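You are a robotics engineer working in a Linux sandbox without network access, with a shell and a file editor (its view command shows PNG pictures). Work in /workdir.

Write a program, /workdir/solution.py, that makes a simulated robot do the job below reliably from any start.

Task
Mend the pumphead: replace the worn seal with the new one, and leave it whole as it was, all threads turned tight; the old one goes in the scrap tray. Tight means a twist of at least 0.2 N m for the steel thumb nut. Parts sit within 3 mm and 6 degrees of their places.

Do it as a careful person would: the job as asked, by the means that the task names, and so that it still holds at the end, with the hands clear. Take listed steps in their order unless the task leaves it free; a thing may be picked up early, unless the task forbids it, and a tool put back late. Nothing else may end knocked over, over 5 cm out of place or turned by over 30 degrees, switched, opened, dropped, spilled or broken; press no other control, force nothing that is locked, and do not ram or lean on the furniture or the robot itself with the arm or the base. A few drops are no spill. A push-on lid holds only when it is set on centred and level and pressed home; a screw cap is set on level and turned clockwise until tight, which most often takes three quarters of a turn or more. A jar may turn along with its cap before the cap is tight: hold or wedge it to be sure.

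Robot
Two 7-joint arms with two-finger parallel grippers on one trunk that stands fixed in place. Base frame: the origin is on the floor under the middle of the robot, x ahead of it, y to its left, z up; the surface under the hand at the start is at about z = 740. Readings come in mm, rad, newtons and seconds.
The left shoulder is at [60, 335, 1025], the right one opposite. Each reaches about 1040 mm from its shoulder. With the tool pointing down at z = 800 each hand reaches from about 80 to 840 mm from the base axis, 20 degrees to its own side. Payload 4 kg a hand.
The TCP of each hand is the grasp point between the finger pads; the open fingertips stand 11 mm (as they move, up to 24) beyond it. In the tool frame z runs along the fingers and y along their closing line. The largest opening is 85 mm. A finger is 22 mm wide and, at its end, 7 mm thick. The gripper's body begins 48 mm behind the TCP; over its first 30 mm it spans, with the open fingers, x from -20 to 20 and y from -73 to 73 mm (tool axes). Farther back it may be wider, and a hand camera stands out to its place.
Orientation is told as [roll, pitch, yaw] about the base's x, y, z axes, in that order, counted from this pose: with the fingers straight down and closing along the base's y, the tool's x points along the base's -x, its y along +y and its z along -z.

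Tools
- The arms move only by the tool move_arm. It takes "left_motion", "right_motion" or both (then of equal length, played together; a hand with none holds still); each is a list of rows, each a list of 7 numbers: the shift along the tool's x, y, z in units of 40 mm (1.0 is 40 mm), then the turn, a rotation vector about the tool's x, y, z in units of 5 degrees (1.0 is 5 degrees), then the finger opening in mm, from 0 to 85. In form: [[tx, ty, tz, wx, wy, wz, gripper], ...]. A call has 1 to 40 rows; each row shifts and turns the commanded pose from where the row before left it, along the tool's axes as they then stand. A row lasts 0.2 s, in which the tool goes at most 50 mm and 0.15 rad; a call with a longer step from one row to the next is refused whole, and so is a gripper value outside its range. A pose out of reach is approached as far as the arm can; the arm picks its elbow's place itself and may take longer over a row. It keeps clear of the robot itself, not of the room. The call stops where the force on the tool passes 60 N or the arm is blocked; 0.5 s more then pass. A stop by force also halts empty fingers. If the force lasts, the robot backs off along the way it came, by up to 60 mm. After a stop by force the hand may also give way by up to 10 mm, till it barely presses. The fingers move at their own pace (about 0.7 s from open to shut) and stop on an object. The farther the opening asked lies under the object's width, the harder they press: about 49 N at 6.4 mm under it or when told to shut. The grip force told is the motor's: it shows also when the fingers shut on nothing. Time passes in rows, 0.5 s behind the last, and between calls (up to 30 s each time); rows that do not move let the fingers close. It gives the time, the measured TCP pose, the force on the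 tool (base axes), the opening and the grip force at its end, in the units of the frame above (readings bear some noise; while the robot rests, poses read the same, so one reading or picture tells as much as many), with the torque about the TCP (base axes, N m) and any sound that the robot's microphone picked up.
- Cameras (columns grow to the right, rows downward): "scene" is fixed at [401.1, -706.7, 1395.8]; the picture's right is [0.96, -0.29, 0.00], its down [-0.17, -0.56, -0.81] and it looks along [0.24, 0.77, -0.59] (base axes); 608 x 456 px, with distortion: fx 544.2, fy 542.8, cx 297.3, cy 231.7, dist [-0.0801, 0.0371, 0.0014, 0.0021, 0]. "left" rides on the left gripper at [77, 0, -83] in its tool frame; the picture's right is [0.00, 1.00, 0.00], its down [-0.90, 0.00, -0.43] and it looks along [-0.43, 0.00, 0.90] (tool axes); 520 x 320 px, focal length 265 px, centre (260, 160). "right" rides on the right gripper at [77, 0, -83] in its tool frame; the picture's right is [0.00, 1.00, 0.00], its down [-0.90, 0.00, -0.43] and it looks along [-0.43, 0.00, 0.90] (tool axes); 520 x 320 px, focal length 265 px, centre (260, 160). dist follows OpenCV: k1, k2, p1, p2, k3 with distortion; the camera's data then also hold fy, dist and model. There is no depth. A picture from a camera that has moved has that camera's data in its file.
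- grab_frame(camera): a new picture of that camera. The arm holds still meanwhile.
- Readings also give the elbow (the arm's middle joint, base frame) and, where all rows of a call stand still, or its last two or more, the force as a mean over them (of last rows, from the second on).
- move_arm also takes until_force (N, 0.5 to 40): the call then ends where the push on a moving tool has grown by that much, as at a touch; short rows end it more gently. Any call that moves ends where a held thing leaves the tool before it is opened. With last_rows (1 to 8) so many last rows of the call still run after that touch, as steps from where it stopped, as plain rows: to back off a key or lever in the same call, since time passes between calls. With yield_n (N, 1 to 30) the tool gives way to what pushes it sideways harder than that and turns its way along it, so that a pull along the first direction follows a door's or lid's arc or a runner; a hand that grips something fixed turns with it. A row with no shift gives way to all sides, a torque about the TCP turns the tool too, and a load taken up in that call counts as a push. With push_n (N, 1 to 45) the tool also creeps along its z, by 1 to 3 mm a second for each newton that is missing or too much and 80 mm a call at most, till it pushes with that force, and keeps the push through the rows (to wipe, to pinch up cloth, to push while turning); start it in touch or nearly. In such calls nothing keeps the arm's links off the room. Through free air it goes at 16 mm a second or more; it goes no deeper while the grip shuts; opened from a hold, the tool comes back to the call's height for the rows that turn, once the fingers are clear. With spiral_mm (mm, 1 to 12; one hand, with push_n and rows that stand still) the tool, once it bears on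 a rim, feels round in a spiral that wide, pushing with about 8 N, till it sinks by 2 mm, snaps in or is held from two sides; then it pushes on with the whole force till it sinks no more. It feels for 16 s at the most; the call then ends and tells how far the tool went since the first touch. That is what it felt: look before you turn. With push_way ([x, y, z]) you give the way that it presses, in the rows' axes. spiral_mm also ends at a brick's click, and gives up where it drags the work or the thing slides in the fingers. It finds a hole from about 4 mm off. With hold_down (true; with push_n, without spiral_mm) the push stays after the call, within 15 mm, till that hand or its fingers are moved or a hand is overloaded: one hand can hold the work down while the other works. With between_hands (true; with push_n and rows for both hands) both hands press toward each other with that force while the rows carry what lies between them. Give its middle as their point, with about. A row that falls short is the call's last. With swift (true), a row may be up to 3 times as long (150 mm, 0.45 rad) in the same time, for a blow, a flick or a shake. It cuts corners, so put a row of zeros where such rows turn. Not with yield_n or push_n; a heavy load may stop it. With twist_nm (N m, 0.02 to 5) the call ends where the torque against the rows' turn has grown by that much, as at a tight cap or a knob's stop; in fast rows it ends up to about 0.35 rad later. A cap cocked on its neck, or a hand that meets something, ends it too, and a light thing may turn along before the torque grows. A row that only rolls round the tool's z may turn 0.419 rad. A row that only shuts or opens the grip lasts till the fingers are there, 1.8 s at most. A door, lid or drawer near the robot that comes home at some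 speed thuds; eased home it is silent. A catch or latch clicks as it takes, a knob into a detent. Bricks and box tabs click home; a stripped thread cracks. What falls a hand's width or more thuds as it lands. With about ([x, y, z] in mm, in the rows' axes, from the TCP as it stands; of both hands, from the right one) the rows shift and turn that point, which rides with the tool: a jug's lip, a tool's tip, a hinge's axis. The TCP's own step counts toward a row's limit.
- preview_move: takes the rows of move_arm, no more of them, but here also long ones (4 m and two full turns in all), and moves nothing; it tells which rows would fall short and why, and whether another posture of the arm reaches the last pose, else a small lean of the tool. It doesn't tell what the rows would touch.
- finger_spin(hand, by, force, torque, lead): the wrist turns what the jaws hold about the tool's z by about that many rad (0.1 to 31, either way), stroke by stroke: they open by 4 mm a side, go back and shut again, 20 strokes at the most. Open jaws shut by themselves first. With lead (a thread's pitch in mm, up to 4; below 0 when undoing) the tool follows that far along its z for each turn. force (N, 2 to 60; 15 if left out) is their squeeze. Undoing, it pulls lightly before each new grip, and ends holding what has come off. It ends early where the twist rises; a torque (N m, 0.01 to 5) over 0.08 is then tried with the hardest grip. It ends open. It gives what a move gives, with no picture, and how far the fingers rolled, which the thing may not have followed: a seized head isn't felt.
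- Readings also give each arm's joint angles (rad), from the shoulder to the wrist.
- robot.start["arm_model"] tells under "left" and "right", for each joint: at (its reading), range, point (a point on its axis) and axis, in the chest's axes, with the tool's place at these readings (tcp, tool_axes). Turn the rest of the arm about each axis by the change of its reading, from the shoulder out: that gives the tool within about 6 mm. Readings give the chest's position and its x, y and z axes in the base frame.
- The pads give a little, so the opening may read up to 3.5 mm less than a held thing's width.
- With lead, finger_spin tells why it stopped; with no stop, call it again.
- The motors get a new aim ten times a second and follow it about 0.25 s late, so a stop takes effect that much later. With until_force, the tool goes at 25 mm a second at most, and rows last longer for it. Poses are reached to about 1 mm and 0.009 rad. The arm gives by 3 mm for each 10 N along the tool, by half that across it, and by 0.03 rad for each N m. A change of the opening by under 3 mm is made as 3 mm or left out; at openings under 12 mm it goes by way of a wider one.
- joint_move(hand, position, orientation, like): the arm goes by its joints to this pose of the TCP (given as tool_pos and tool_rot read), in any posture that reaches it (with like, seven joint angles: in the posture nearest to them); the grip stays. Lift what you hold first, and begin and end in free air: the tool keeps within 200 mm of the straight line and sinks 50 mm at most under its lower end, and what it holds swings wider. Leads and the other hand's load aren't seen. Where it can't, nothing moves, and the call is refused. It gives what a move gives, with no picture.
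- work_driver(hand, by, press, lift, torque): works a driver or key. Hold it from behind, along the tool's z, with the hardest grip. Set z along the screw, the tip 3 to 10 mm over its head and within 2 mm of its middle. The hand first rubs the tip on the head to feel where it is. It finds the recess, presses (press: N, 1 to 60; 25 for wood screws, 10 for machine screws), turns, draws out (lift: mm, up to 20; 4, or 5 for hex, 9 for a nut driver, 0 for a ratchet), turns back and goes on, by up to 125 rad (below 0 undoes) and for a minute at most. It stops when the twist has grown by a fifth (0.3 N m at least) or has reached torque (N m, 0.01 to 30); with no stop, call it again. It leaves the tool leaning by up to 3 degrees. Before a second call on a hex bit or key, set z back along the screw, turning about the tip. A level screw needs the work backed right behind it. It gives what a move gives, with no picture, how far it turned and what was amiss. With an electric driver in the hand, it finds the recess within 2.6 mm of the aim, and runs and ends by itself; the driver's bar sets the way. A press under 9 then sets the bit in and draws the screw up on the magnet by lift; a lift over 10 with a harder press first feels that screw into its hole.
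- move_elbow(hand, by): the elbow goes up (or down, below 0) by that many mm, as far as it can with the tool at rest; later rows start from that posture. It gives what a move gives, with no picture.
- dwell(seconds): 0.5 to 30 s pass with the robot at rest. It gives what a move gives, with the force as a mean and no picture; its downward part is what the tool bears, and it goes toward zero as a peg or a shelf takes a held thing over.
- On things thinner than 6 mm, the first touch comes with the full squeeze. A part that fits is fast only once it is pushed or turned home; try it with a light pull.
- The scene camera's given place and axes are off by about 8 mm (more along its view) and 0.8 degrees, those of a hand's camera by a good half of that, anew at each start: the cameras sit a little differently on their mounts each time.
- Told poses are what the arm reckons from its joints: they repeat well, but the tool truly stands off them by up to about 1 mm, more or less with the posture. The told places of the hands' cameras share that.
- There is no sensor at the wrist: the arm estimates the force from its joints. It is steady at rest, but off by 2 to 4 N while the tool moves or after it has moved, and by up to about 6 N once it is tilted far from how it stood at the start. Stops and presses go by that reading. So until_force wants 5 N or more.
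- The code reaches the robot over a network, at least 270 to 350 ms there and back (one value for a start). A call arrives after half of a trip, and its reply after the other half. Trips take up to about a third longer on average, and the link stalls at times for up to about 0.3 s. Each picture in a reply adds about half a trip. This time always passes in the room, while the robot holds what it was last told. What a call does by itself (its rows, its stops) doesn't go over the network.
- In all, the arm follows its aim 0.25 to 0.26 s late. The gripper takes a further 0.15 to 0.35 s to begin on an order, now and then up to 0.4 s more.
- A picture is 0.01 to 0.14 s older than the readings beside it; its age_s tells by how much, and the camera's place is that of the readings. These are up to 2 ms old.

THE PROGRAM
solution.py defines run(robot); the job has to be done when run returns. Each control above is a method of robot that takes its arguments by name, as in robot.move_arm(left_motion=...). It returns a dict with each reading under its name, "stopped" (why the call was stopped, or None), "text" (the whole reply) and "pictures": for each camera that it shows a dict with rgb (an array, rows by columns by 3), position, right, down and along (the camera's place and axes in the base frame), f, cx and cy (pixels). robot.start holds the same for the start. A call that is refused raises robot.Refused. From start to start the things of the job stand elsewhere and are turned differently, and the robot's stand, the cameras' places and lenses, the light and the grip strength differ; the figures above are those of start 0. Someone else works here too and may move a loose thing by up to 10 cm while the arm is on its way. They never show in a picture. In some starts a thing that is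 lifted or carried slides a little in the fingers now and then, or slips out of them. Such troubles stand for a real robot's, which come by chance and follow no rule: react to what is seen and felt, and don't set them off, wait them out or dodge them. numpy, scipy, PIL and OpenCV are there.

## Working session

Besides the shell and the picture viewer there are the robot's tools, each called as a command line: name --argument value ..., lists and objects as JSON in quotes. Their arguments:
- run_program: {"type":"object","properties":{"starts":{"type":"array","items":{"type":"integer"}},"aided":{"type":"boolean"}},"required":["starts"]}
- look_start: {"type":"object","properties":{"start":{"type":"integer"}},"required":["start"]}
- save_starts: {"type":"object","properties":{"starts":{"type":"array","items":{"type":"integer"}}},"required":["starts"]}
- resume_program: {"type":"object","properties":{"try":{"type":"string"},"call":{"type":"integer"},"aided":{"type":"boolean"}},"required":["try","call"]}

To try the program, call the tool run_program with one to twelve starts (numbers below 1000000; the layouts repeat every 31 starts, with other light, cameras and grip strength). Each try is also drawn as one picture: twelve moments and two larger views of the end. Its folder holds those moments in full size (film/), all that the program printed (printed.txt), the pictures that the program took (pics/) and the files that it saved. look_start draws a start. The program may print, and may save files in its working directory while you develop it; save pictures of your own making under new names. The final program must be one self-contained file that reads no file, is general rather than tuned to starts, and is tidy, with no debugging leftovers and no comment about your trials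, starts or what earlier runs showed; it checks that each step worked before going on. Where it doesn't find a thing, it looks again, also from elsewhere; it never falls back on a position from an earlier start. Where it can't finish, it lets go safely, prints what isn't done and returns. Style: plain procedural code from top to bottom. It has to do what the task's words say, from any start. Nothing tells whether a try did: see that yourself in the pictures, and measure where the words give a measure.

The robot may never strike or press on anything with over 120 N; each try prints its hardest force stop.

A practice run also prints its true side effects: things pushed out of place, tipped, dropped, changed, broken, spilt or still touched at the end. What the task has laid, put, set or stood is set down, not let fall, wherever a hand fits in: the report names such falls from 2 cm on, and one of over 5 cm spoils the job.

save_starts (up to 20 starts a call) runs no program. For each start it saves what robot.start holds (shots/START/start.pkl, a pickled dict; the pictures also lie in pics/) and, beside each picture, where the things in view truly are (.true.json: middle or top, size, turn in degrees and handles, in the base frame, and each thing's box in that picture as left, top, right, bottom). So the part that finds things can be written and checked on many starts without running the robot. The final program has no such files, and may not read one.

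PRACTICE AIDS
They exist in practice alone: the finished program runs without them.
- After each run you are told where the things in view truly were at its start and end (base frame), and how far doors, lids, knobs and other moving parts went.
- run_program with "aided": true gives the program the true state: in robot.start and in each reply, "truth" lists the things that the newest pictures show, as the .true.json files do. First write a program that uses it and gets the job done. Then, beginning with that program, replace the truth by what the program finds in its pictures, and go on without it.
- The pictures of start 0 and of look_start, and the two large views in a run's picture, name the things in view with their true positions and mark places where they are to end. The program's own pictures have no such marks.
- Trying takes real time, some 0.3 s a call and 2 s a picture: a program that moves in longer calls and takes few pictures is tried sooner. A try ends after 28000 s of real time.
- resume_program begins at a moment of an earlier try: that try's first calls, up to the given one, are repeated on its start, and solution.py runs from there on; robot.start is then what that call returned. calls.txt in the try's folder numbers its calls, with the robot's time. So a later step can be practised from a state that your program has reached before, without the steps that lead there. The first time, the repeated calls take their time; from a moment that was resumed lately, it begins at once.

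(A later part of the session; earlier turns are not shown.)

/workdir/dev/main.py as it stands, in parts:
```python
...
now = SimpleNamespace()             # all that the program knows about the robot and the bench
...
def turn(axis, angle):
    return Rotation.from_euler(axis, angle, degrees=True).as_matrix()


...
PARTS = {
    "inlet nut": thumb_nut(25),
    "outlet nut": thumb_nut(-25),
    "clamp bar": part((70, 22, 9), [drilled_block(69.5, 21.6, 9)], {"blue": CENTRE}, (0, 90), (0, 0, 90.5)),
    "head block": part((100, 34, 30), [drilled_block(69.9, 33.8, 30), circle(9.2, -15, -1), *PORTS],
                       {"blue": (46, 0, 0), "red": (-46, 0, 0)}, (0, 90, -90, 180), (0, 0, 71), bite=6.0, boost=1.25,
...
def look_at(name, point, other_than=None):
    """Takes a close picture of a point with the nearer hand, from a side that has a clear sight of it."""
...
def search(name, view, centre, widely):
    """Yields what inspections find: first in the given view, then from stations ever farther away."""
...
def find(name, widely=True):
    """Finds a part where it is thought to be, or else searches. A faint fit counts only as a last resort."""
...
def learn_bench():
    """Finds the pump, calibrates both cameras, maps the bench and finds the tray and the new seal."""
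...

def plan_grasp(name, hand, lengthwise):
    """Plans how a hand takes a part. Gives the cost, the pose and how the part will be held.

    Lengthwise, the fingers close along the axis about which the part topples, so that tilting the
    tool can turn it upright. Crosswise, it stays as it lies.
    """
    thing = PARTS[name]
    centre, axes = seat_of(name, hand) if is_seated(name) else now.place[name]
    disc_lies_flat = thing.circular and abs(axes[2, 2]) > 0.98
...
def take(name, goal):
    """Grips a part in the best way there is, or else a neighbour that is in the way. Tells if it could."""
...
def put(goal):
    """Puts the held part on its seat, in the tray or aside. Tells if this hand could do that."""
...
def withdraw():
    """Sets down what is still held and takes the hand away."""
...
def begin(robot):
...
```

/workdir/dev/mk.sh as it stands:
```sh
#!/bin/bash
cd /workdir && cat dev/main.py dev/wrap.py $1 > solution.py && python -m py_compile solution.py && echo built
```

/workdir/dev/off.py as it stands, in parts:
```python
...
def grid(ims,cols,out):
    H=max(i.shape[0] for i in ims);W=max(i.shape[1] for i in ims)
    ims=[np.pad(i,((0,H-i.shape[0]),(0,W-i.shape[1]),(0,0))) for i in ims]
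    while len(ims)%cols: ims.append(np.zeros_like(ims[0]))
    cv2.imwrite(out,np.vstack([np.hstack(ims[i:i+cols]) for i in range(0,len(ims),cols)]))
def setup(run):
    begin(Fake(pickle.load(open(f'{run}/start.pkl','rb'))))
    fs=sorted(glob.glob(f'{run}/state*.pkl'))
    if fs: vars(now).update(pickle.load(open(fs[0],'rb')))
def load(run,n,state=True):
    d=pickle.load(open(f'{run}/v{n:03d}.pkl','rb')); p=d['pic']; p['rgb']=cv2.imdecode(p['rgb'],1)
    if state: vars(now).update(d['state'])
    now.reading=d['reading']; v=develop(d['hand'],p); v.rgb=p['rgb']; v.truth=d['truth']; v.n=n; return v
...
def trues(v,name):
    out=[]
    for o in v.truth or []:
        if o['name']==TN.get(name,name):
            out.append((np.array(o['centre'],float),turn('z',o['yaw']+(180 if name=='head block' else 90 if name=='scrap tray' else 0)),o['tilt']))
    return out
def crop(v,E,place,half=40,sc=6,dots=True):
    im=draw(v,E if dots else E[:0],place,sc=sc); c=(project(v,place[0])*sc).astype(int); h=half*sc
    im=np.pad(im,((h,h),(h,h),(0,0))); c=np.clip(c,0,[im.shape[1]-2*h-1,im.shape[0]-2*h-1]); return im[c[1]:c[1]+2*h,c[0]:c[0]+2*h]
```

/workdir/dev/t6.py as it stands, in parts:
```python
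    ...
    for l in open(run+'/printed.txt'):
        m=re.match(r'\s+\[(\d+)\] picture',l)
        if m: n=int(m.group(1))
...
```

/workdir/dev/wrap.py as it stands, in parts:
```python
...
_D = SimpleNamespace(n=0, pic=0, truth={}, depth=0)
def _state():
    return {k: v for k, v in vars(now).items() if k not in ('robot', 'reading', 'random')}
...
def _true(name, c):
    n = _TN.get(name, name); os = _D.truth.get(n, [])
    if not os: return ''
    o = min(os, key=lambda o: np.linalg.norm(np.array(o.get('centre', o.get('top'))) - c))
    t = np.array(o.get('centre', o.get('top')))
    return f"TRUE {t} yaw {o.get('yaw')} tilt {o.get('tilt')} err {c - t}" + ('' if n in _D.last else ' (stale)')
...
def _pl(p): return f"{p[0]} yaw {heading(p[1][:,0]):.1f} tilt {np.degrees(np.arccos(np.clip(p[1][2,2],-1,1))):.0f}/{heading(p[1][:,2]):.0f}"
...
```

View /workdir/dev/end.png

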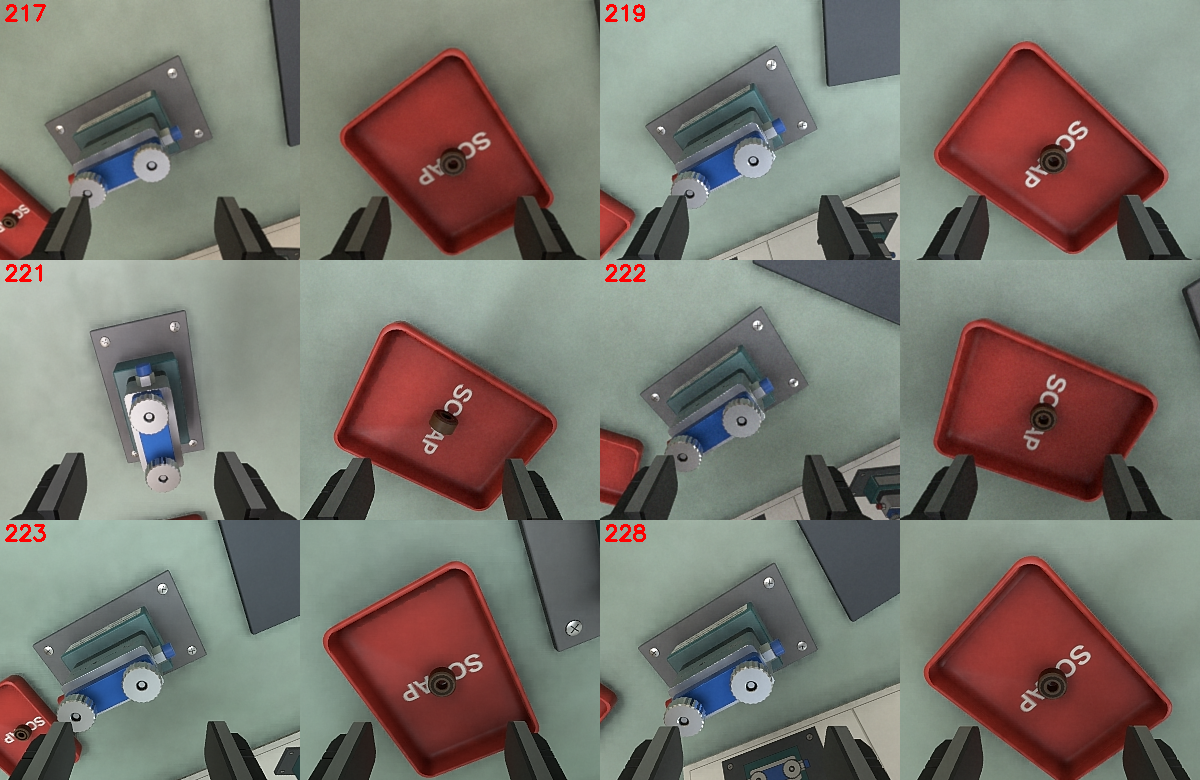

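```bash
cd /workdir; grep -hE "(find|measure_hold): new seal.*tilt 1[78][0-9] err" runs/03[3-8]_*/printed.txt | cut -c1-170 | head -20; echo; grep -lE "measure_hold: new seal.*tilt 1[78][0-9] err" runs/0[23][0-9]_*/printed.txt; grep -nE "new seal|picture" runs/037_start115/printed.txt | sed -n '/new seal -> seat/,/head block/p' | grep -vE "plan_|identify" | cut -c1-190 | head -50
```

```text
  find: new seal [519.4  69.6 744.9] yaw -3.8 tilt 0/0 TRUE [518.  70. 744.] yaw -156.0 tilt 180 err [ 1.4 -0.4  0.9] (6.6s cpu)
  measure_hold: new seal off [-0.7 -0.  21.9] lean 0.0 TRUE [639.  51. 861.] yaw 173.0 tilt 180 err [-0.1 -0.5  0.1] (0.7s cpu)
  find: new seal [638.5  50.7 808.6] yaw 89.7 tilt 0/0 TRUE [638.  50. 808.] yaw 173.0 tilt 180 err [0.5 0.7 0.6] (0.5s cpu)
  find: new seal [662.2 105.3 752. ] yaw 29.3 tilt 0/0 TRUE [661. 105. 752.] yaw -137.0 tilt 180 err [1.2 0.3 0. ] (7.7s cpu)
  find: new seal [559.7  72.6 743.6] yaw 3.1 tilt 0/0 TRUE [559.  72. 744.] yaw -119.0 tilt 180 err [ 0.7  0.6 -0.4] (6.7s cpu)
  measure_hold: new seal off [ 0.   0.  21.9] lean 0.0 TRUE [ 687. -100.  861.] yaw 173.0 tilt 180 err [ 0.9 -0.6 -0.3] (0.7s cpu)
  find: new seal [688.2 -99.4 808.1] yaw 90.1 tilt 0/0 TRUE [ 688. -100.  808.] yaw 174.0 tilt 180 err [0.2 0.6 0.1] (0.4s cpu)

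runs/037_start113/printed.txt
runs/037_start115/printed.txt
422:== new seal -> seat at call 240, 661s
425:   [243] picture left
427:  find: new seal [611.  199.2 748.2] yaw 115.4 tilt 42/93 TRUE [610. 199. 749.] yaw -178.0 tilt 41 err [ 1.   0.2 -0.8] (0.2s cpu)
444:DRILL drop ('new seal', 'seat') at [629.3 135.4 808.5] pump [689.5 -99.7 739.6]
448:The new seal: it slipped out of the fingers.
451:   [255] picture right
456:   [257] picture right
460:   [260] picture left
463:   [262] picture left
468:  inspect: new seal q=0.38 g=0.194 [662.2 105.3 752. ] yaw 29.3 tilt 0/0 from [660.9 102.9 757.3] (5.4s cpu)
469:  find: new seal [662.2 105.3 752. ] yaw 29.3 tilt 0/0 TRUE [661. 105. 752.] yaw -137.0 tilt 180 err [1.2 0.3 0. ] (7.7s cpu)
472:   [265] picture right
476:   [267] picture right
486:   [271] picture right
490:   [273] picture right
498:   [275] picture right
502:   [277] picture right
506:   [279] picture right
510:   [281] picture right
531:The new seal: it slipped out of the fingers.
533:   [290] picture left
536:   [292] picture left
541:  inspect: new seal q=0.37 g=0.200 [559.7  72.6 743.6] yaw 3.1 tilt 0/0 from [559.7  72.4 744. ] (5.8s cpu)
542:  find: new seal [559.7  72.6 743.6] yaw 3.1 tilt 0/0 TRUE [559.  72. 744.] yaw -119.0 tilt 180 err [ 0.7  0.6 -0.4] (6.7s cpu)
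545:   [295] picture right
549:   [297] picture right
559:   [301] picture right
563:   [303] picture right
571:   [305] picture right
575:   [307] picture right
579:   [309] picture right
583:   [311] picture right
603:   [319] picture right
607:  measure_hold: new seal off [ 0.   0.  21.9] lean 0.0 TRUE [ 687. -100.  861.] yaw 173.0 tilt 180 err [ 0.9 -0.6 -0.3] (0.7s cpu)
620:   [326] picture right
625:  find: new seal [688.2 -99.4 808.1] yaw 90.1 tilt 0/0 TRUE [ 688. -100.  808.] yaw 174.0 tilt 180 err [0.2 0.6 0.1] (0.4s cpu)
629:   [329] picture right
648:   [336] picture right
665:   [343] picture right
674:   [346] picture right
703:   [357] picture right
710:   [360] picture right
719:   [363] picture right
725:   [367] picture right
731:   [371] picture right
739:   [373] picture right
743:   [375] picture right
771:   [383] picture right
783:   [389] picture right
811:   [397] picture right
```

```bash
cd /workdir/dev; cat > t_flip.py <<'E'
from off import *
ims=[]
def add(run,n,name='new seal'):
    setup(run); v=load(run,n); t=trues(v,name)
    if not t: print('none',run,n); return
    c=crop(v,PARTS[name].edges,t[0][:2],half=26,sc=6,dots=False).copy()
    cv2.putText(c,f"{run[-3:]} {n} {name[:4]} tilt {t[0][2]}",(4,20),0,0.6,(0,0,255),2); ims.append(c)
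R='/workdir/runs/037_start115'
for n in (262,290,292,319,326): add(R,n)
import re
for run in ['/workdir/runs/038_start121','/workdir/runs/038_start123','/workdir/runs/037_start113']:
    L=open(run+'/printed.txt').read().split('\n'); last=None; k=0; got=[]
    for l in L:
        m=re.search(r'\[(\d+)\] picture',l)
        if m: last=int(m.group(1))
        if 'find: new seal' in l and last not in got: got.append(last)
    for n in got[-3:]: add(run,n)
grid(ims,5,'flip.png')
E
python3 t_flip.py; ls /workdir/dev/*.png | head -80 | xargs -n1 basename | tr '\n' ' '; ls /workdir /workdir/*.png 2>/dev/null | head -40
```

```text
end.png flip.png o.png /workdir:
__pycache__
dev
mont.py
pics
runs
shots
show.py
solution.py
start0
```

View /workdir/dev/flip.png

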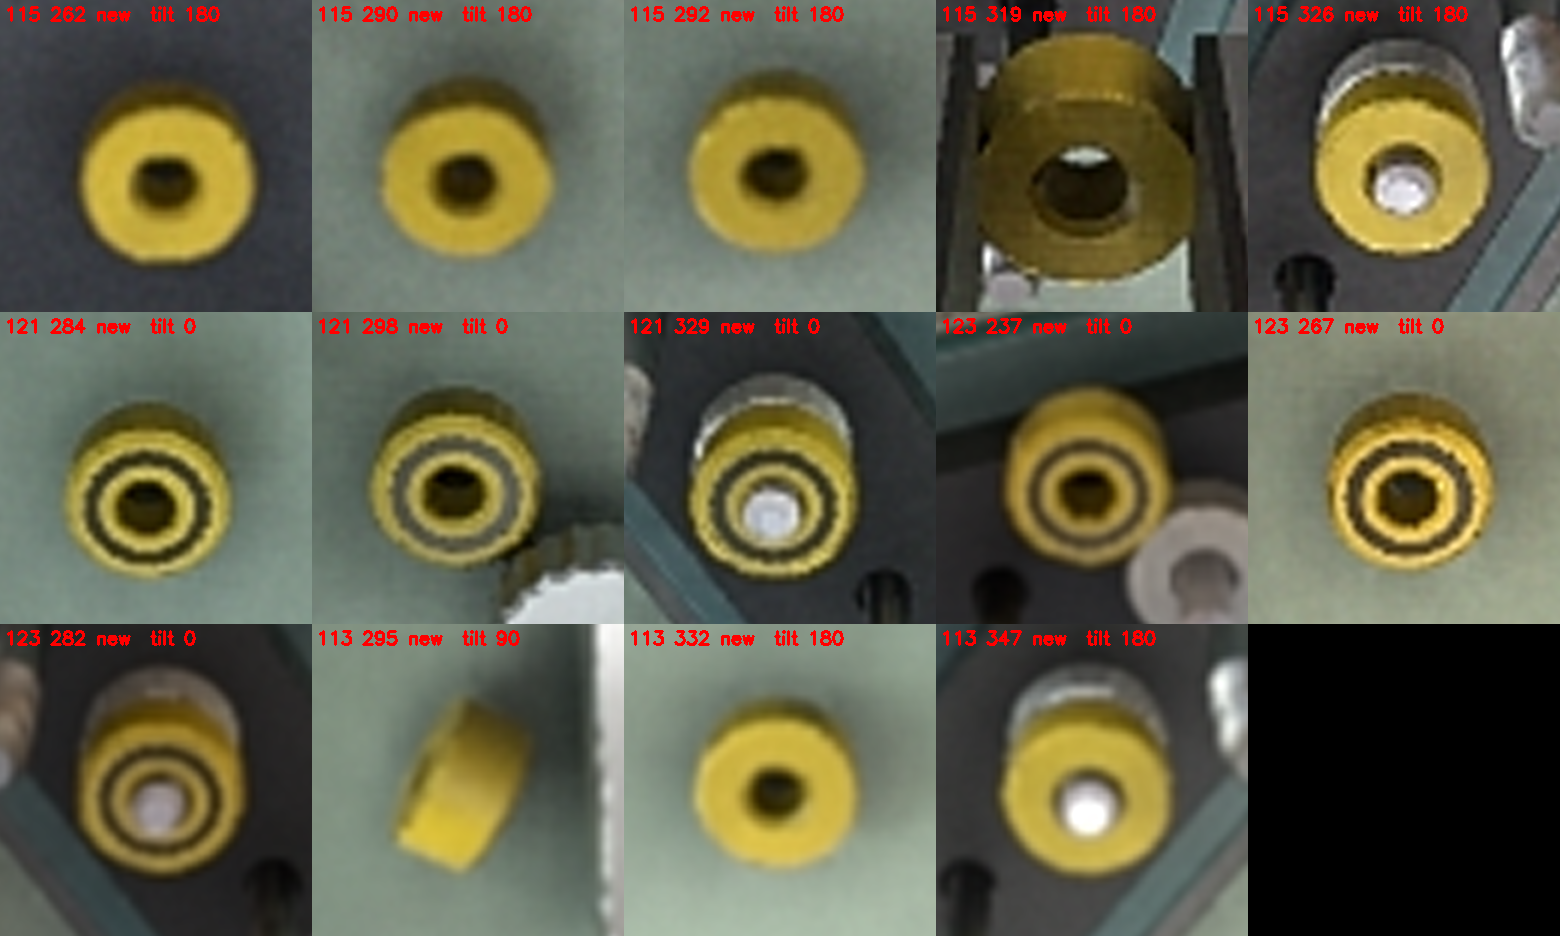

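```bash
cd /workdir/dev; python3 - <<'E'
import re,glob,collections
C=collections.Counter(); ex=collections.defaultdict(list)
for f in sorted(glob.glob('/workdir/runs/03[0-8]_*/printed.txt')):
    for l in open(f):
        m=re.search(r'find: (\w+ \w+) \[.*?\] yaw \S+ tilt (\d+)/\S+ TRUE \[.*?\] yaw \S+ tilt (\d+) err \[(.*?)\](.*)',l)
        if m and 'stale' not in m.group(5):
            e=max(abs(float(x)) for x in m.group(4).split())
            a,b=int(m.group(2)),int(m.group(3))
            if e<6 and (a>30 or b>30):
                k=(m.group(1),round(a/45)*45,round(b/45)*45); C[k]+=1; ex[k].append(f.split('/')[-2])
for k in sorted(C): print(k,C[k], sorted(set(ex[k]))[:6] if k[1]!=k[2] else '')
E
cat > sealpics.py <<'E'
"""crop of the new seal as last seen on the piston, from unaided runs"""
import sys,glob,json,cv2,numpy as np
out=[]
for r in sys.argv[2:]:
    fs=sorted(glob.glob(f'{r}/pics/*.png'),key=lambda f:int(f.split('/')[-1].split('_')[0])); best=None
    for f in fs:
        if 'scene' in f: continue
        im=cv2.imread(f); b,g,rr=[im[...,i].astype(float)+10 for i in range(3)]
        m=((b/g<0.55)&(rr/g>0.95)&(rr/g<1.45)&(g>110)).astype(np.uint8); m=cv2.morphologyEx(m,cv2.MORPH_CLOSE,np.ones((7,7)))
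        n,_,st,c=cv2.connectedComponentsWithStats(m)
        if n<2: continue
        i=1+st[1:,4].argmax(); x,y=c[i].astype(int)
        if 400<st[i,4]<1500 and abs(x-260)<60 and 90<y<210:
            crop=im[y-30:y+30,x-30:x+30]; ctr=cv2.GaussianBlur(im,(0,0),1)[y-2:y+6,x-3:x+4].min(2).max()
            if ctr>110: best=(f,crop)
    c=cv2.resize(best[1],None,fx=4,fy=4,interpolation=cv2.INTER_CUBIC) if best else np.zeros((240,240,3),np.uint8)
    cv2.putText(c,r[-3:]+' '+(best[0].split('/')[-1][:3] if best else ''),(4,20),0,0.7,(0,0,255),2); out.append(c)
while len(out)%6: out.append(out[0]*0)
cv2.imwrite(sys.argv[1],np.vstack([np.hstack(out[i:i+6]) for i in range(0,len(out),6)]))
E
python3 sealpics.py end.png ../runs/039_*
```

```text
('clamp bar', 0, 45) 2 ['038_start123']
('clamp bar', 0, 180) 9 ['038_start117', '038_start121']
('clamp bar', 90, 90) 17 
('head block', 90, 90) 9 
('head block', 180, 180) 4 
('inlet nut', 45, 45) 8 
('inlet nut', 90, 90) 1 
('inlet nut', 180, 180) 22 
('new seal', 0, 180) 5 ['037_start113', '037_start115']
('new seal', 45, 45) 18 
('new seal', 90, 90) 2 
('outlet nut', 45, 45) 2 
('outlet nut', 90, 90) 11 
('outlet nut', 180, 180) 9 
('worn seal', 45, 45) 1 
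('worn seal', 90, 90) 3 
('worn seal', 180, 180) 15 
```

View /workdir/dev/end.png

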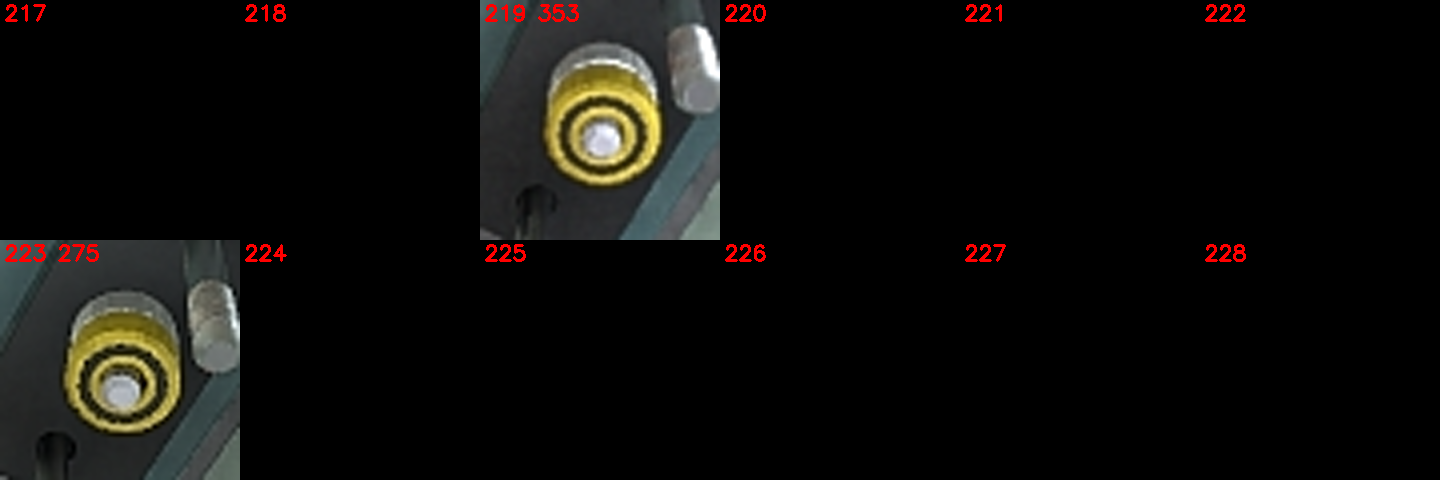

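```bash
cd /workdir/dev; cat ../runs/039_start217/pics/$(ls ../runs/039_start217/pics | grep json | tail -1); cat > sealpics.py <<'E'
"""crop of the new seal as last seen on the piston, from unaided runs"""
import sys,glob,json,cv2,numpy as np
out=[]
for r in sys.argv[2:]:
    s=int(r.split('start')[-1])%31
    t=[o for f in glob.glob(f'/workdir/shots/{s}/**/*.true.json',recursive=True) for o in (lambda d: d if isinstance(d,list) else d.get('things',d))(json.load(open(f))) if o['name']=='wash housing']
    P=np.r_[t[0]['centre'][:2],812.]
    fs=sorted(glob.glob(f'{r}/pics/*.png'),key=lambda f:int(f.split('/')[-1].split('_')[0])); best=None
    for f in fs:
        if 'scene' in f: continue
        j=json.load(open(f[:-3]+'json')); A=np.array([j['right'],j['down'],j['along']]); l=A@(P-j['position'])
        if not 100<l[2]<200: continue
        x,y=(l[:2]/l[2]*j['f']+[j['cx'],j['cy']]).astype(int)
        if not(40<x<480 and 40<y<200): continue
        im=cv2.imread(f); c=im[y-35:y+35,x-35:x+35]; b,g,rr=[c[...,i].astype(float)+10 for i in range(3)]
        if ((b/g<0.6)&(rr/g>0.95)&(rr/g<1.45)&(g>100)).sum()>200: best=(f,c)
    c=cv2.resize(best[1],(240,240),interpolation=cv2.INTER_CUBIC) if best else np.zeros((240,240,3),np.uint8)
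    cv2.putText(c,r[-3:]+' '+(best[0].split('/')[-1][:3] if best else ''),(4,20),0,0.7,(0,0,255),2); out.append(c)
while len(out)%6: out.append(out[0]*0)
cv2.imwrite(sys.argv[1],np.vstack([np.hstack(out[i:i+6]) for i in range(0,len(out),6)]))
E
python3 sealpics.py end.png ../runs/039_*
cat > t_bar.py <<'E'
from off import *
import re
ims=[]
for run in ['/workdir/runs/038_start117','/workdir/runs/038_start121']:
    L=open(run+'/printed.txt').read().split('\n'); last=None; got={}
    for l in L:
        m=re.search(r'\[(\d+)\] picture',l)
        if m: last=int(m.group(1))
        m=re.search(r'find: clamp bar.*TRUE.*tilt (\d+) err',l)
        if m and 'stale' not in l: got.setdefault(int(m.group(1))>90,[]).append(last)
    setup(run)
    for n in got.get(False,[])[-1:]+got[True][:1]+got[True][-1:]:
        v=load(run,n); t=trues(v,'clamp bar')
        c=crop(v,PARTS['clamp bar'].edges,t[0][:2],half=65,sc=3,dots=False).copy(); cv2.putText(c,f"{run[-3:]} {n} tilt {t[0][2]}",(4,20),0,0.6,(0,0,255),2); ims.append(c)
grid(ims,3,'flip.png')
E
python3 t_bar.py
```

```text
{"position": [654.6, -201.6, 904.5], "right": [0.4001, 0.9164, -0.0077], "down": [0.829, -0.3584, 0.4294], "along": [0.3907, -0.1782, -0.9031], "f": 264.8, "cx": 260.0, "cy": 160.0, "age_s": 0.024}
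```

View /workdir/dev/end.png

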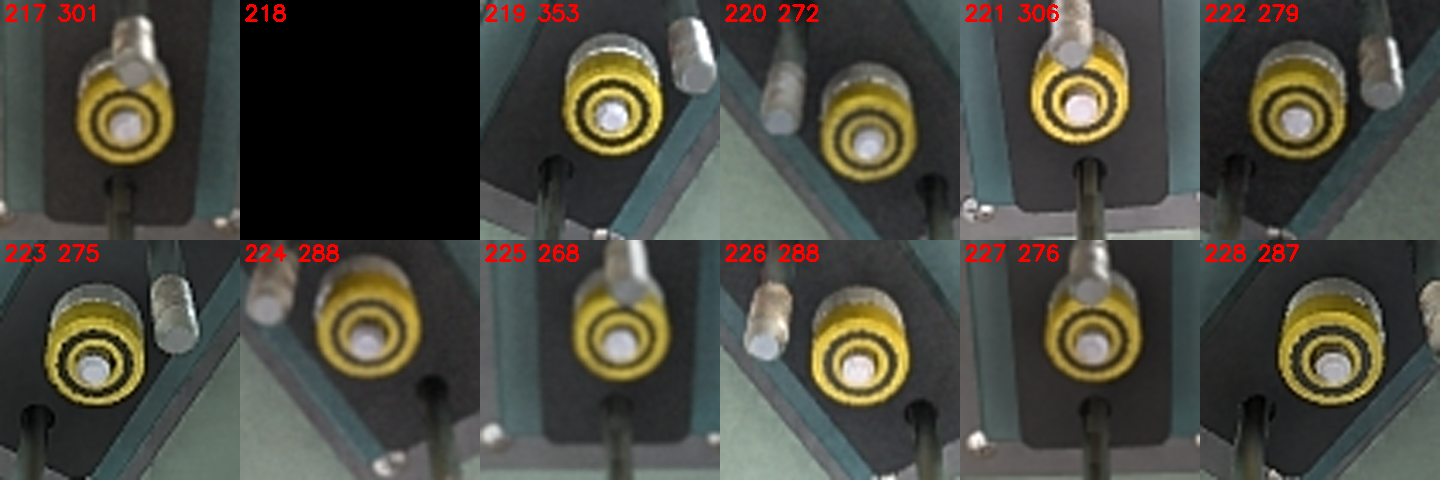

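View /workdir/dev/flip.png

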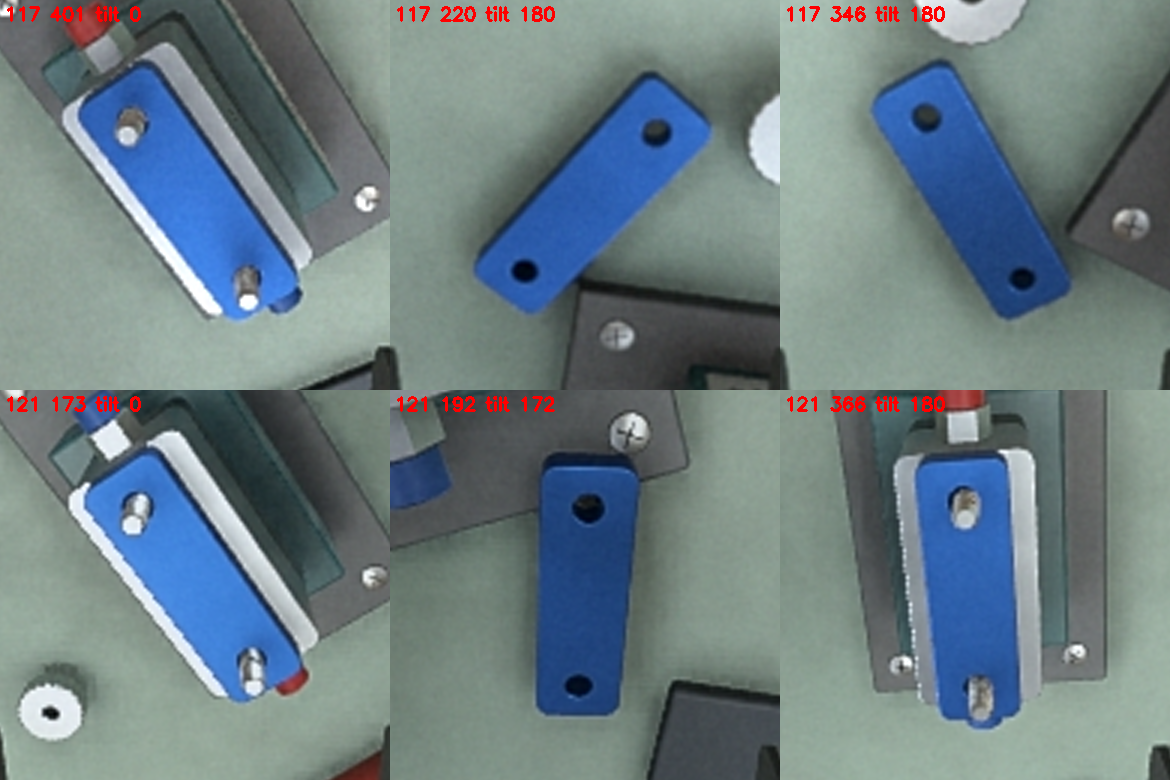

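```bash
cd /workdir; cat > dev/turnover.py <<'E'

# ======== turn-over drill (development only) ========
def _resume(robot):
    begin(robot); learn_bench()
    _pk.dump(_state(), open(f'state{_D.n:03d}.pkl', 'wb'))
    name = "new seal"; rng = np.random.default_rng(int(robot.start['pictures']['left']['rgb'].sum()))
    for i in range(9):
        try:
            now.sure.discard(name); find(name)
            centre, axes = now.place[name]
            print("ROUND", i, _pl(now.place[name]), _true(name, centre))
            if abs(axes[2, 2]) > 0.9:
                now.place[name] = centre, turn("x", 180)
            else:
                v = None
                for _ in range(2): v = look_at(name, centre, v)
                if axes[2, 2] < 0.4 and i < 4: now.place[name] = centre, axes @ turn("x", 180)
            now.failed = [np.r_[centre, rng.uniform(0, 360), 0]]
            take(name, "aside"); put("aside")
        except Mishap as m: print("mishap", m)
    withdraw()
E
dev/mk.sh dev/turnover.py; python3 - <<'E'
import glob,cv2,numpy as np
fs=sorted(glob.glob('/workdir/runs/039_start218/pics/*.png'),key=lambda f:int(f.split('/')[-1].split('_')[0]))
fs=[f for f in fs if 245<int(f.split('/')[-1].split('_')[0])<325]
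ims=[cv2.putText(cv2.imread(f)[60:260,160:360].copy(),f.split('/')[-1][:3],(4,20),0,.7,(0,0,255),2) for f in fs]
while len(ims)%7: ims.append(ims[0]*0)
cv2.imwrite('/workdir/dev/end.png',np.vstack([np.hstack(ims[i:i+7]) for i in range(0,len(ims),7)]))
E
```

```text
built
```

View /workdir/dev/end.png

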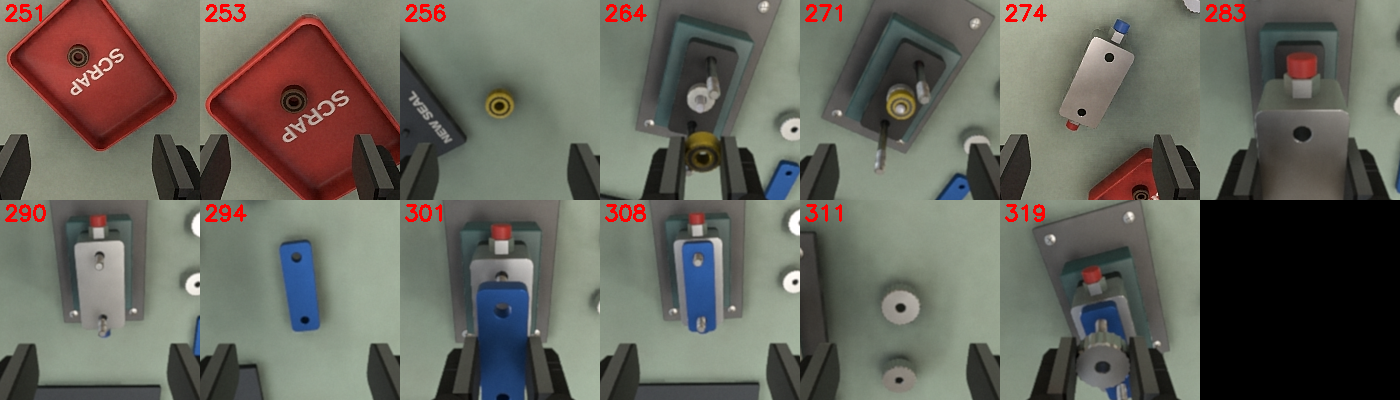

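run_program --starts '[126,127,128,129,131,133]' --aided true

```text
start 126: the program ran to its end; ended at 592 s after 213 calls; force stops 0; side effects: none; picture: runs/040_start126/film.png
truly, at the start (base frame, mm): wash housing middle [688.0, -100.0, 789.0], turned -90.0 degrees; seal middle [747.0, 271.0, 744.0], turned -177.0 degrees; steel head block middle [688.0, -100.0, 811.0], turned -90.0 degrees; clamp bar middle [688.0, -100.0, 830.0], turned -90.0 degrees; steel thumb nut middle [688.0, -75.0, 842.0], turned -90.0 degrees; steel thumb nut middle [688.0, -125.0, 842.0], turned -90.0 degrees; scrap top [683.0, -316.0, 744.0], turned -73.0 degrees; scrap tray middle [683.0, -316.0, 751.0], turned -73.0 degrees; dark parts board middle [634.0, 114.0, 746.0], turned -110.0 degrees
truly, at the end (base frame, mm): wash housing middle [688.0, -100.0, 789.0], turned -90.0 degrees; seal middle [492.0, 159.0, 744.0], turned -165.0 degrees; steel head block middle [688.0, -100.0, 811.0], turned -90.0 degrees; clamp bar middle [688.0, -100.0, 830.0], turned -90.0 degrees; steel thumb nut middle [688.0, -75.0, 842.0], turned -90.0 degrees; steel thumb nut middle [688.0, -125.0, 842.0], turned -90.0 degrees; scrap top [683.0, -316.0, 744.0], turned -73.0 degrees; red fitting middle [502.0, 537.0, 747.0], turned 90.0 degrees; scrap tray middle [683.0, -316.0, 751.0], turned -73.0 degrees
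                                                                                                                                                                                                                                                                                                                                                                                                                                                                                                                                                                                                                                                                                                                                                                                                                                                                                                                                                                                                                                                                                                                                                                                                                                                                                                                                                                                                                                                                                                                                                                                                                                                                                                                                                                                                                                                                                                                                                                                                                                                                                                                                                                                                                                                                                                                                                                                                                                                                                                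                                                                                                  .

start 127: the program ran to its end; ended at 541 s after 196 calls; force stops 0; side effects: none; picture: runs/040_start127/film.png
truly, at the start (base frame, mm): wash housing middle [638.0, 150.0, 789.0], turned -90.0 degrees; seal middle [745.0, 174.0, 744.0], turned 38.0 degrees; steel head block middle [638.0, 150.0, 811.0], turned -90.0 degrees; clamp bar middle [638.0, 150.0, 830.0], turned -90.0 degrees; steel thumb nut middle [638.0, 175.0, 842.0], turned -90.0 degrees; steel thumb nut middle [638.0, 125.0, 842.0], turned -90.0 degrees; scrap top [672.0, -69.0, 744.0], turned -54.0 degrees; dark parts board middle [535.0, 335.0, 746.0], turned -85.0 degrees; scrap tray middle [672.0, -69.0, 751.0], turned -54.0 degrees
truly, at the end (base frame, mm): seal middle [676.0, 322.0, 749.0], turned 102.0 degrees; dark parts board middle [535.0, 335.0, 746.0], turned -85.0 degrees; manifold lid middle [638.0, -660.0, 768.0], turned -180.0 degrees
                                                                                                                                                                                                                                                                                                                                                                                                                                                                                                                                                                                                                                                                                                                                                                                                                                                                                                                                                                                                                                                                                                                                                                                                                                                                                                                                                                     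                                                                                                                                                                                                                                                                                                                                                                                                                                                                                                                                                                                                                                                                                                                                                                                                                                                                                                                                                                                                                                                                                                                                                                                                                             .

start 128: the program ran to its end; ended at 527 s after 197 calls; force stops 0; side effects: none; picture: runs/040_start128/film.png
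truly, at the start (base frame, mm): wash housing middle [638.0, 50.0, 789.0], turned -90.0 degrees; seal middle [682.0, 241.0, 752.0], turned -39.0 degrees; steel head block middle [638.0, 50.0, 811.0], turned -90.0 degrees; clamp bar middle [638.0, 50.0, 830.0], turned -90.0 degrees; steel thumb nut middle [638.0, 75.0, 842.0], turned -90.0 degrees; steel thumb nut middle [638.0, 25.0, 842.0], turned -90.0 degrees; scrap top [611.0, -171.0, 744.0], turned -86.0 degrees; scrap tray middle [611.0, -171.0, 751.0], turned -86.0 degrees; dark parts board middle [664.0, 295.0, 746.0], turned -107.0 degrees
truly, at the end (base frame, mm): wash housing middle [638.0, 50.0, 789.0], turned -90.0 degrees; seal middle [550.0, 158.0, 744.0], turned 150.0 degrees; scrap top [611.0, -171.0, 744.0], turned -86.0 degrees; dark parts board middle [664.0, 295.0, 746.0], turned -107.0 degrees; scrap tray middle [611.0, -171.0, 751.0], turned -86.0 degrees; manifold lid middle [638.0, -760.0, 768.0], turned -180.0 degrees
                                                                                                                                                                                                                                                                                                                                                                                                                                                                                                                                                                                                                                                                                                                                                                                                                                                                                                                                                                                                                                                                                                                                                                                                                                                                                                                                                                                                                                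                                                                                                                                                                                                                                                                                                                                                                                                                                                                                                                                                                                                                                                                                                                                                                                                                                                                                                                                                                                                                                                                                                                                                                  .

start 129: the program ran to its end; ended at 519 s after 195 calls; force stops 0; side effects: none; picture: runs/040_start129/film.png
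truly, at the start (base frame, mm): wash housing middle [638.0, -50.0, 789.0], turned -90.0 degrees; seal middle [646.0, 189.0, 752.0], turned -119.0 degrees; steel head block middle [638.0, -50.0, 811.0], turned -90.0 degrees; clamp bar middle [638.0, -50.0, 830.0], turned -90.0 degrees; steel thumb nut middle [638.0, -25.0, 842.0], turned -90.0 degrees; steel thumb nut middle [638.0, -75.0, 842.0], turned -90.0 degrees; scrap top [616.0, -232.0, 744.0], turned -55.0 degrees; dark parts board middle [591.0, 164.0, 746.0], turned -54.0 degrees; scrap tray middle [616.0, -232.0, 751.0], turned -55.0 degrees
truly, at the end (base frame, mm): seal middle [470.0, 81.0, 749.0], turned 150.0 degrees; red fitting middle [452.0, 587.0, 747.0], turned 90.0 degrees; scrap tray middle [616.0, -232.0, 751.0], turned -55.0 degrees; dark parts board middle [591.0, 164.0, 746.0], turned -54.0 degrees
                                                                                                                                                                                                                                                                                                                                                                                                                                                                                                                                                                                                                                                                                                                                                                                                                                                                                                                                                                                                                                                                                                                                                                                                                                                                                                                                                                                                                                                                                                                                                         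                                                                                                                                                                                                                                                                                                                                                                                                                                                                                                                                                                                                                                                                                                                                                                                                                                                                                                                                                                                                                                         .

start 131: the program ran to its end; ended at 524 s after 195 calls; force stops 0; side effects: none; picture: runs/040_start131/film.png
truly, at the start (base frame, mm): wash housing middle [638.0, 50.0, 789.0], turned -90.0 degrees; seal middle [485.0, 47.0, 744.0], turned 61.0 degrees; steel head block middle [638.0, 50.0, 811.0], turned -90.0 degrees; clamp bar middle [638.0, 50.0, 830.0], turned -90.0 degrees; steel thumb nut middle [638.0, 75.0, 842.0], turned -90.0 degrees; steel thumb nut middle [638.0, 25.0, 842.0], turned -90.0 degrees; scrap top [611.0, -161.0, 744.0], turned -79.0 degrees; scrap tray middle [611.0, -161.0, 751.0], turned -79.0 degrees; dark parts board middle [623.0, 305.0, 746.0], turned -118.0 degrees
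truly, at the end (base frame, mm): wash housing middle [638.0, 50.0, 789.0], turned -90.0 degrees; seal middle [419.0, 28.0, 744.0], turned -177.0 degrees; steel head block middle [638.0, 50.0, 811.0], turned -90.0 degrees; clamp bar middle [638.0, 50.0, 830.0], turned -90.0 degrees; steel thumb nut middle [638.0, 75.0, 842.0], turned -90.0 degrees; steel thumb nut middle [638.0, 25.0, 842.0], turned -90.0 degrees; dark parts board middle [623.0, 305.0, 746.0], turned -118.0 degrees; manifold lid middle [638.0, -760.0, 768.0], turned -180.0 degrees; scrap tray middle [611.0, -161.0, 751.0], turned -79.0 degrees
                                                                                                                                                                                                                                                                                                                                                                                                                                                                                                                                                                                                                                                                                                                                                                                                                                                                                                                                                                                                                                                                                                                                                                                                                                                                                                                                                                                                                                                                                                                                                                                                                                                                                                                                                                                                                                                    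                                                                                                                                                                                                                                                                                                                                                                                                                                                                                                                                                                                                                                                                                                                                              .

start 133: the program ran to its end; ended at 556 s after 216 calls; force stops 0; side effects: none; picture: runs/040_start133/film.png
truly, at the start (base frame, mm): wash housing middle [638.0, 50.0, 789.0], turned -90.0 degrees; seal middle [587.0, 36.0, 749.0], turned 87.0 degrees; steel head block middle [638.0, 50.0, 811.0], turned -90.0 degrees; clamp bar middle [638.0, 50.0, 830.0], turned -90.0 degrees; steel thumb nut middle [638.0, 75.0, 842.0], turned -90.0 degrees; steel thumb nut middle [638.0, 25.0, 842.0], turned -90.0 degrees; scrap top [611.0, -88.0, 744.0], turned -88.0 degrees; dark parts board middle [506.0, 282.0, 746.0], turned -128.0 degrees; scrap tray middle [611.0, -88.0, 751.0], turned -88.0 degrees
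truly, at the end (base frame, mm): wash housing middle [638.0, 50.0, 789.0], turned -90.0 degrees; seal middle [521.0, 73.0, 744.0], turned 20.0 degrees; steel head block middle [638.0, 50.0, 811.0], turned -90.0 degrees; clamp bar middle [638.0, 50.0, 830.0], turned -90.0 degrees; steel thumb nut middle [638.0, 75.0, 842.0], turned -90.0 degrees; steel thumb nut middle [638.0, 25.0, 842.0], turned -90.0 degrees; scrap top [611.0, -88.0, 744.0], turned -88.0 degrees; dark parts board middle [506.0, 282.0, 746.0], turned -128.0 degrees; red fitting middle [452.0, 687.0, 747.0], turned 90.0 degrees; manifold lid middle [638.0, -760.0, 768.0], turned -180.0 degrees
                                                                                                                                                                                                                                                                                                                                                                                                                                                                                                                                                                                                                                                                                                                                                                                                                                                                                                                                                                                                                                                                                                                                                                                                                                                                                                                                                                                                                                                                                                                                                                                                                                                                                                                                                                                                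                                                                                                                                                                                                                                                                                                                                                                                                                                                                                                                                                                                                                                                                                                                                                                                                  .
```

```bash
cd /workdir/dev; grep -hE "^ROUND|mishap|Trace" ../runs/040_*/printed.txt | sed -E 's/\[[^]]*\] yaw [-0-9.]+ //; s/TRUE \[[^]]*\]//' | cut -c1-90 | awk '{printf "%s%s", $0, (NR%2?"   |   ":"\n")}'; cat > t_face.py <<'E'
from off import *
import re
S=[]
for run in sorted(glob.glob('/workdir/runs/040_*')):
    setup(run); L=open(run+'/printed.txt').read().split('\n'); pics=[]; cur=None
    for l in L:
        m=re.search(r'\[(\d+)\] picture',l)
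        if m:
            pics.append(int(m.group(1)))
            if cur is not None: cur['extra'].append(pics[-1])
        if 'plan_grasp' in l: cur=None
        m=re.search(r'ROUND (\d+) \[(.*?)\] yaw (\S+) tilt (\d+)/(\S+) TRUE \[(.*?)\] yaw (\S+) tilt (\d+)',l)
        if m:
            cur=dict(run=run,i=int(m.group(1)),pics=pics[-2:],extra=[],c=np.array(m.group(2).split(),float),tilt=float(m.group(4)),h=float(m.group(5)),tt=int(m.group(8)),ty=float(m.group(7))); S.append(cur)
pickle.dump(S,open('face.pkl','wb'))
ims=[]
for s in S:
    if 60<s['tt']<120:
        setup(s['run']); ax=turn('z',s['h'])@turn('y',s['tilt'])
        for n in s['pics']:
            v=load(s['run'],n); c=crop(v,PARTS['new seal'].edges,(s['c'],ax),half=20,sc=4,dots=False).copy()
            cs=ax[:,2]@(v.eye-s['c'])/np.linalg.norm(v.eye-s['c'])
            cv2.putText(c,f"{s['run'][-3:]}.{s['i']} {cs:+.2f}",(2,14),0,0.5,(0,0,255),1); ims.append(c)
grid(ims,8,'flip.png')
E
python3 t_face.py
```

```text
ROUND 0 tilt 0/0  yaw -177.0 tilt 0 err [-0.1 -0.8 -0.1]   |   ROUND 1 tilt 89/94  yaw -175.0 tilt 90 err [-0.1 -1.  -1.6]
ROUND 2 tilt 0/0  yaw 76.0 tilt 0 err [ 0.  -1.   0.2]   |   ROUND 3 tilt 92/45  yaw 136.0 tilt 90 err [ 0.1 -0.8 -1. ]
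mishap it slipped out of the fingers   |   ROUND 4 tilt 0/0  yaw -136.0 tilt 180 err [-0.3 -0.5  0.1]
ROUND 5 tilt 90/-133  yaw -44.0 tilt 90 err [ 0.4 -1.2 -1.2]   |   ROUND 6 tilt 0/0  yaw 27.0 tilt 0 err [ 0.3 -0.7  0.6]
ROUND 7 tilt 0/0  yaw 40.0 tilt 0 err [-0.4 -0.9  0. ]   |   ROUND 8 tilt 89/-151  yaw -61.0 tilt 90 err [ 0.7 -0.8 -1.1]
ROUND 0 tilt 0/0  yaw 38.0 tilt 0 err [ 0.6 -0.6  0.9]   |   ROUND 1 tilt 90/-43  yaw -135.0 tilt 90 err [-0.1 -1.  -0.2]
ROUND 2 tilt 0/0  yaw -15.0 tilt 0 err [ 0.1 -0.8  0.6]   |   ROUND 3 tilt 91/3  yaw -89.0 tilt 90 err [-0.2 -0.6 -0.1]
ROUND 4 tilt 0/0  yaw 1.0 tilt 0 err [-0.2 -0.6  1.4]   |   ROUND 5 tilt 91/-2  yaw -93.0 tilt 90 err [-0.6 -1.3 -0.8]
ROUND 6 tilt 173/-136  yaw -141.0 tilt 180 err [-0.1 -1.5  1.2]   |   ROUND 7 tilt 91/89  yaw -1.0 tilt 90 err [ 0.4 -1.1 -0.6]
ROUND 8 tilt 174/-161  yaw -145.0 tilt 180 err [-0.7 -1.5  0.8]   |   ROUND 0 tilt 0/0  yaw -39.0 tilt 0 err [-0.9  0.1  0.7]
ROUND 1 tilt 174/41  yaw -134.0 tilt 180 err [-0.6 -0.3  1.3]   |   ROUND 2 tilt 88/59  yaw -30.0 tilt 90 err [-0.2 -0.6 -1.6]
ROUND 3 tilt 0/0  yaw -80.0 tilt 0 err [-0.6 -0.3  1.1]   |   ROUND 4 tilt 92/180  yaw 89.0 tilt 90 err [-0.2 -0.5  1.1]
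ROUND 5 tilt 0/0  yaw -169.0 tilt 0 err [-0.3 -0.8  1.3]   |   ROUND 6 tilt 90/86  yaw -4.0 tilt 90 err [-0.5 -0.8  0.1]
ROUND 7 tilt 0/0  yaw 179.0 tilt 0 err [-0.7 -0.5  1.2]   |   ROUND 8 tilt 91/-131  yaw 138.0 tilt 90 err [-0.3  0.1  0.4]
ROUND 0 tilt 0/0  yaw -119.0 tilt 0 err [1.2 0.7 0.1]   |   ROUND 1 tilt 89/-142  yaw 127.0 tilt 90 err [ 1.7  0.6 -2.1]
ROUND 2 tilt 0/0  yaw -132.0 tilt 0 err [1.5 0.4 0.7]   |   ROUND 3 tilt 90/13  yaw -76.0 tilt 90 err [ 1.6 -0.2 -1.1]
ROUND 4 tilt 0/0  yaw -107.0 tilt 0 err [ 1.  -0.   0.5]   |   ROUND 5 tilt 89/-90  yaw 180.0 tilt 90 err [ 1.5  1.1 -1.4]
ROUND 6 tilt 176/161  yaw 164.0 tilt 180 err [1.7 0.8 0.7]   |   ROUND 7 tilt 90/-91  yaw 178.0 tilt 90 err [ 1.4  0.9 -0.7]
ROUND 8 tilt 0/0  yaw 171.0 tilt 0 err [1.3 0.2 0.1]   |   ROUND 0 tilt 0/0  yaw 61.0 tilt 0 err [-1.5  1.2 -0.2]
ROUND 1 tilt 89/-90  yaw 0.0 tilt 90 err [-1.6  1.7 -0.4]   |   ROUND 2 tilt 0/0  yaw -24.0 tilt 0 err [-1.1  1.2  0.4]
ROUND 3 tilt 0/0  yaw -36.0 tilt 180 err [-0.7  1.4 -0.3]   |   ROUND 4 tilt 90/74  yaw -16.0 tilt 90 err [-1.2  0.6 -1.2]
ROUND 5 tilt 0/0  yaw 26.0 tilt 0 err [-1.2  1.2 -0.2]   |   ROUND 6 tilt 90/13  yaw 103.0 tilt 90 err [-1.1  0.9 -0.9]
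ROUND 7 tilt 0/0  yaw -159.0 tilt 180 err [-1.   1.1  0.1]   |   ROUND 8 tilt 90/-99  yaw 169.0 tilt 90 err [-1.7  1.4 -1. ]
ROUND 0 tilt 41/-178  yaw 87.0 tilt 40 err [0.9 0.  0.5]   |   ROUND 1 tilt 0/0  yaw -51.0 tilt 0 err [ 0.5 -0.5  1.1]
ROUND 2 tilt 89/-77  yaw 14.0 tilt 90 err [ 1.1 -0.2  0.6]   |   ROUND 3 tilt 0/0  yaw -46.0 tilt 0 err [1.3 0.2 0.3]
ROUND 4 tilt 90/-78  yaw 12.0 tilt 90 err [ 0.7 -0.1 -0.8]   |   ROUND 5 tilt 0/0  yaw 9.0 tilt 180 err [ 1.3 -0.5  0.7]
ROUND 6 tilt 90/-100  yaw -10.0 tilt 90 err [ 1.4 -0.4 -0.3]   |   ROUND 7 tilt 0/0  yaw -47.0 tilt 0 err [1.2 0.2 0.7]
ROUND 8 tilt 90/73  yaw -15.0 tilt 90 err [1.7 0.1 0.5]   |   
```

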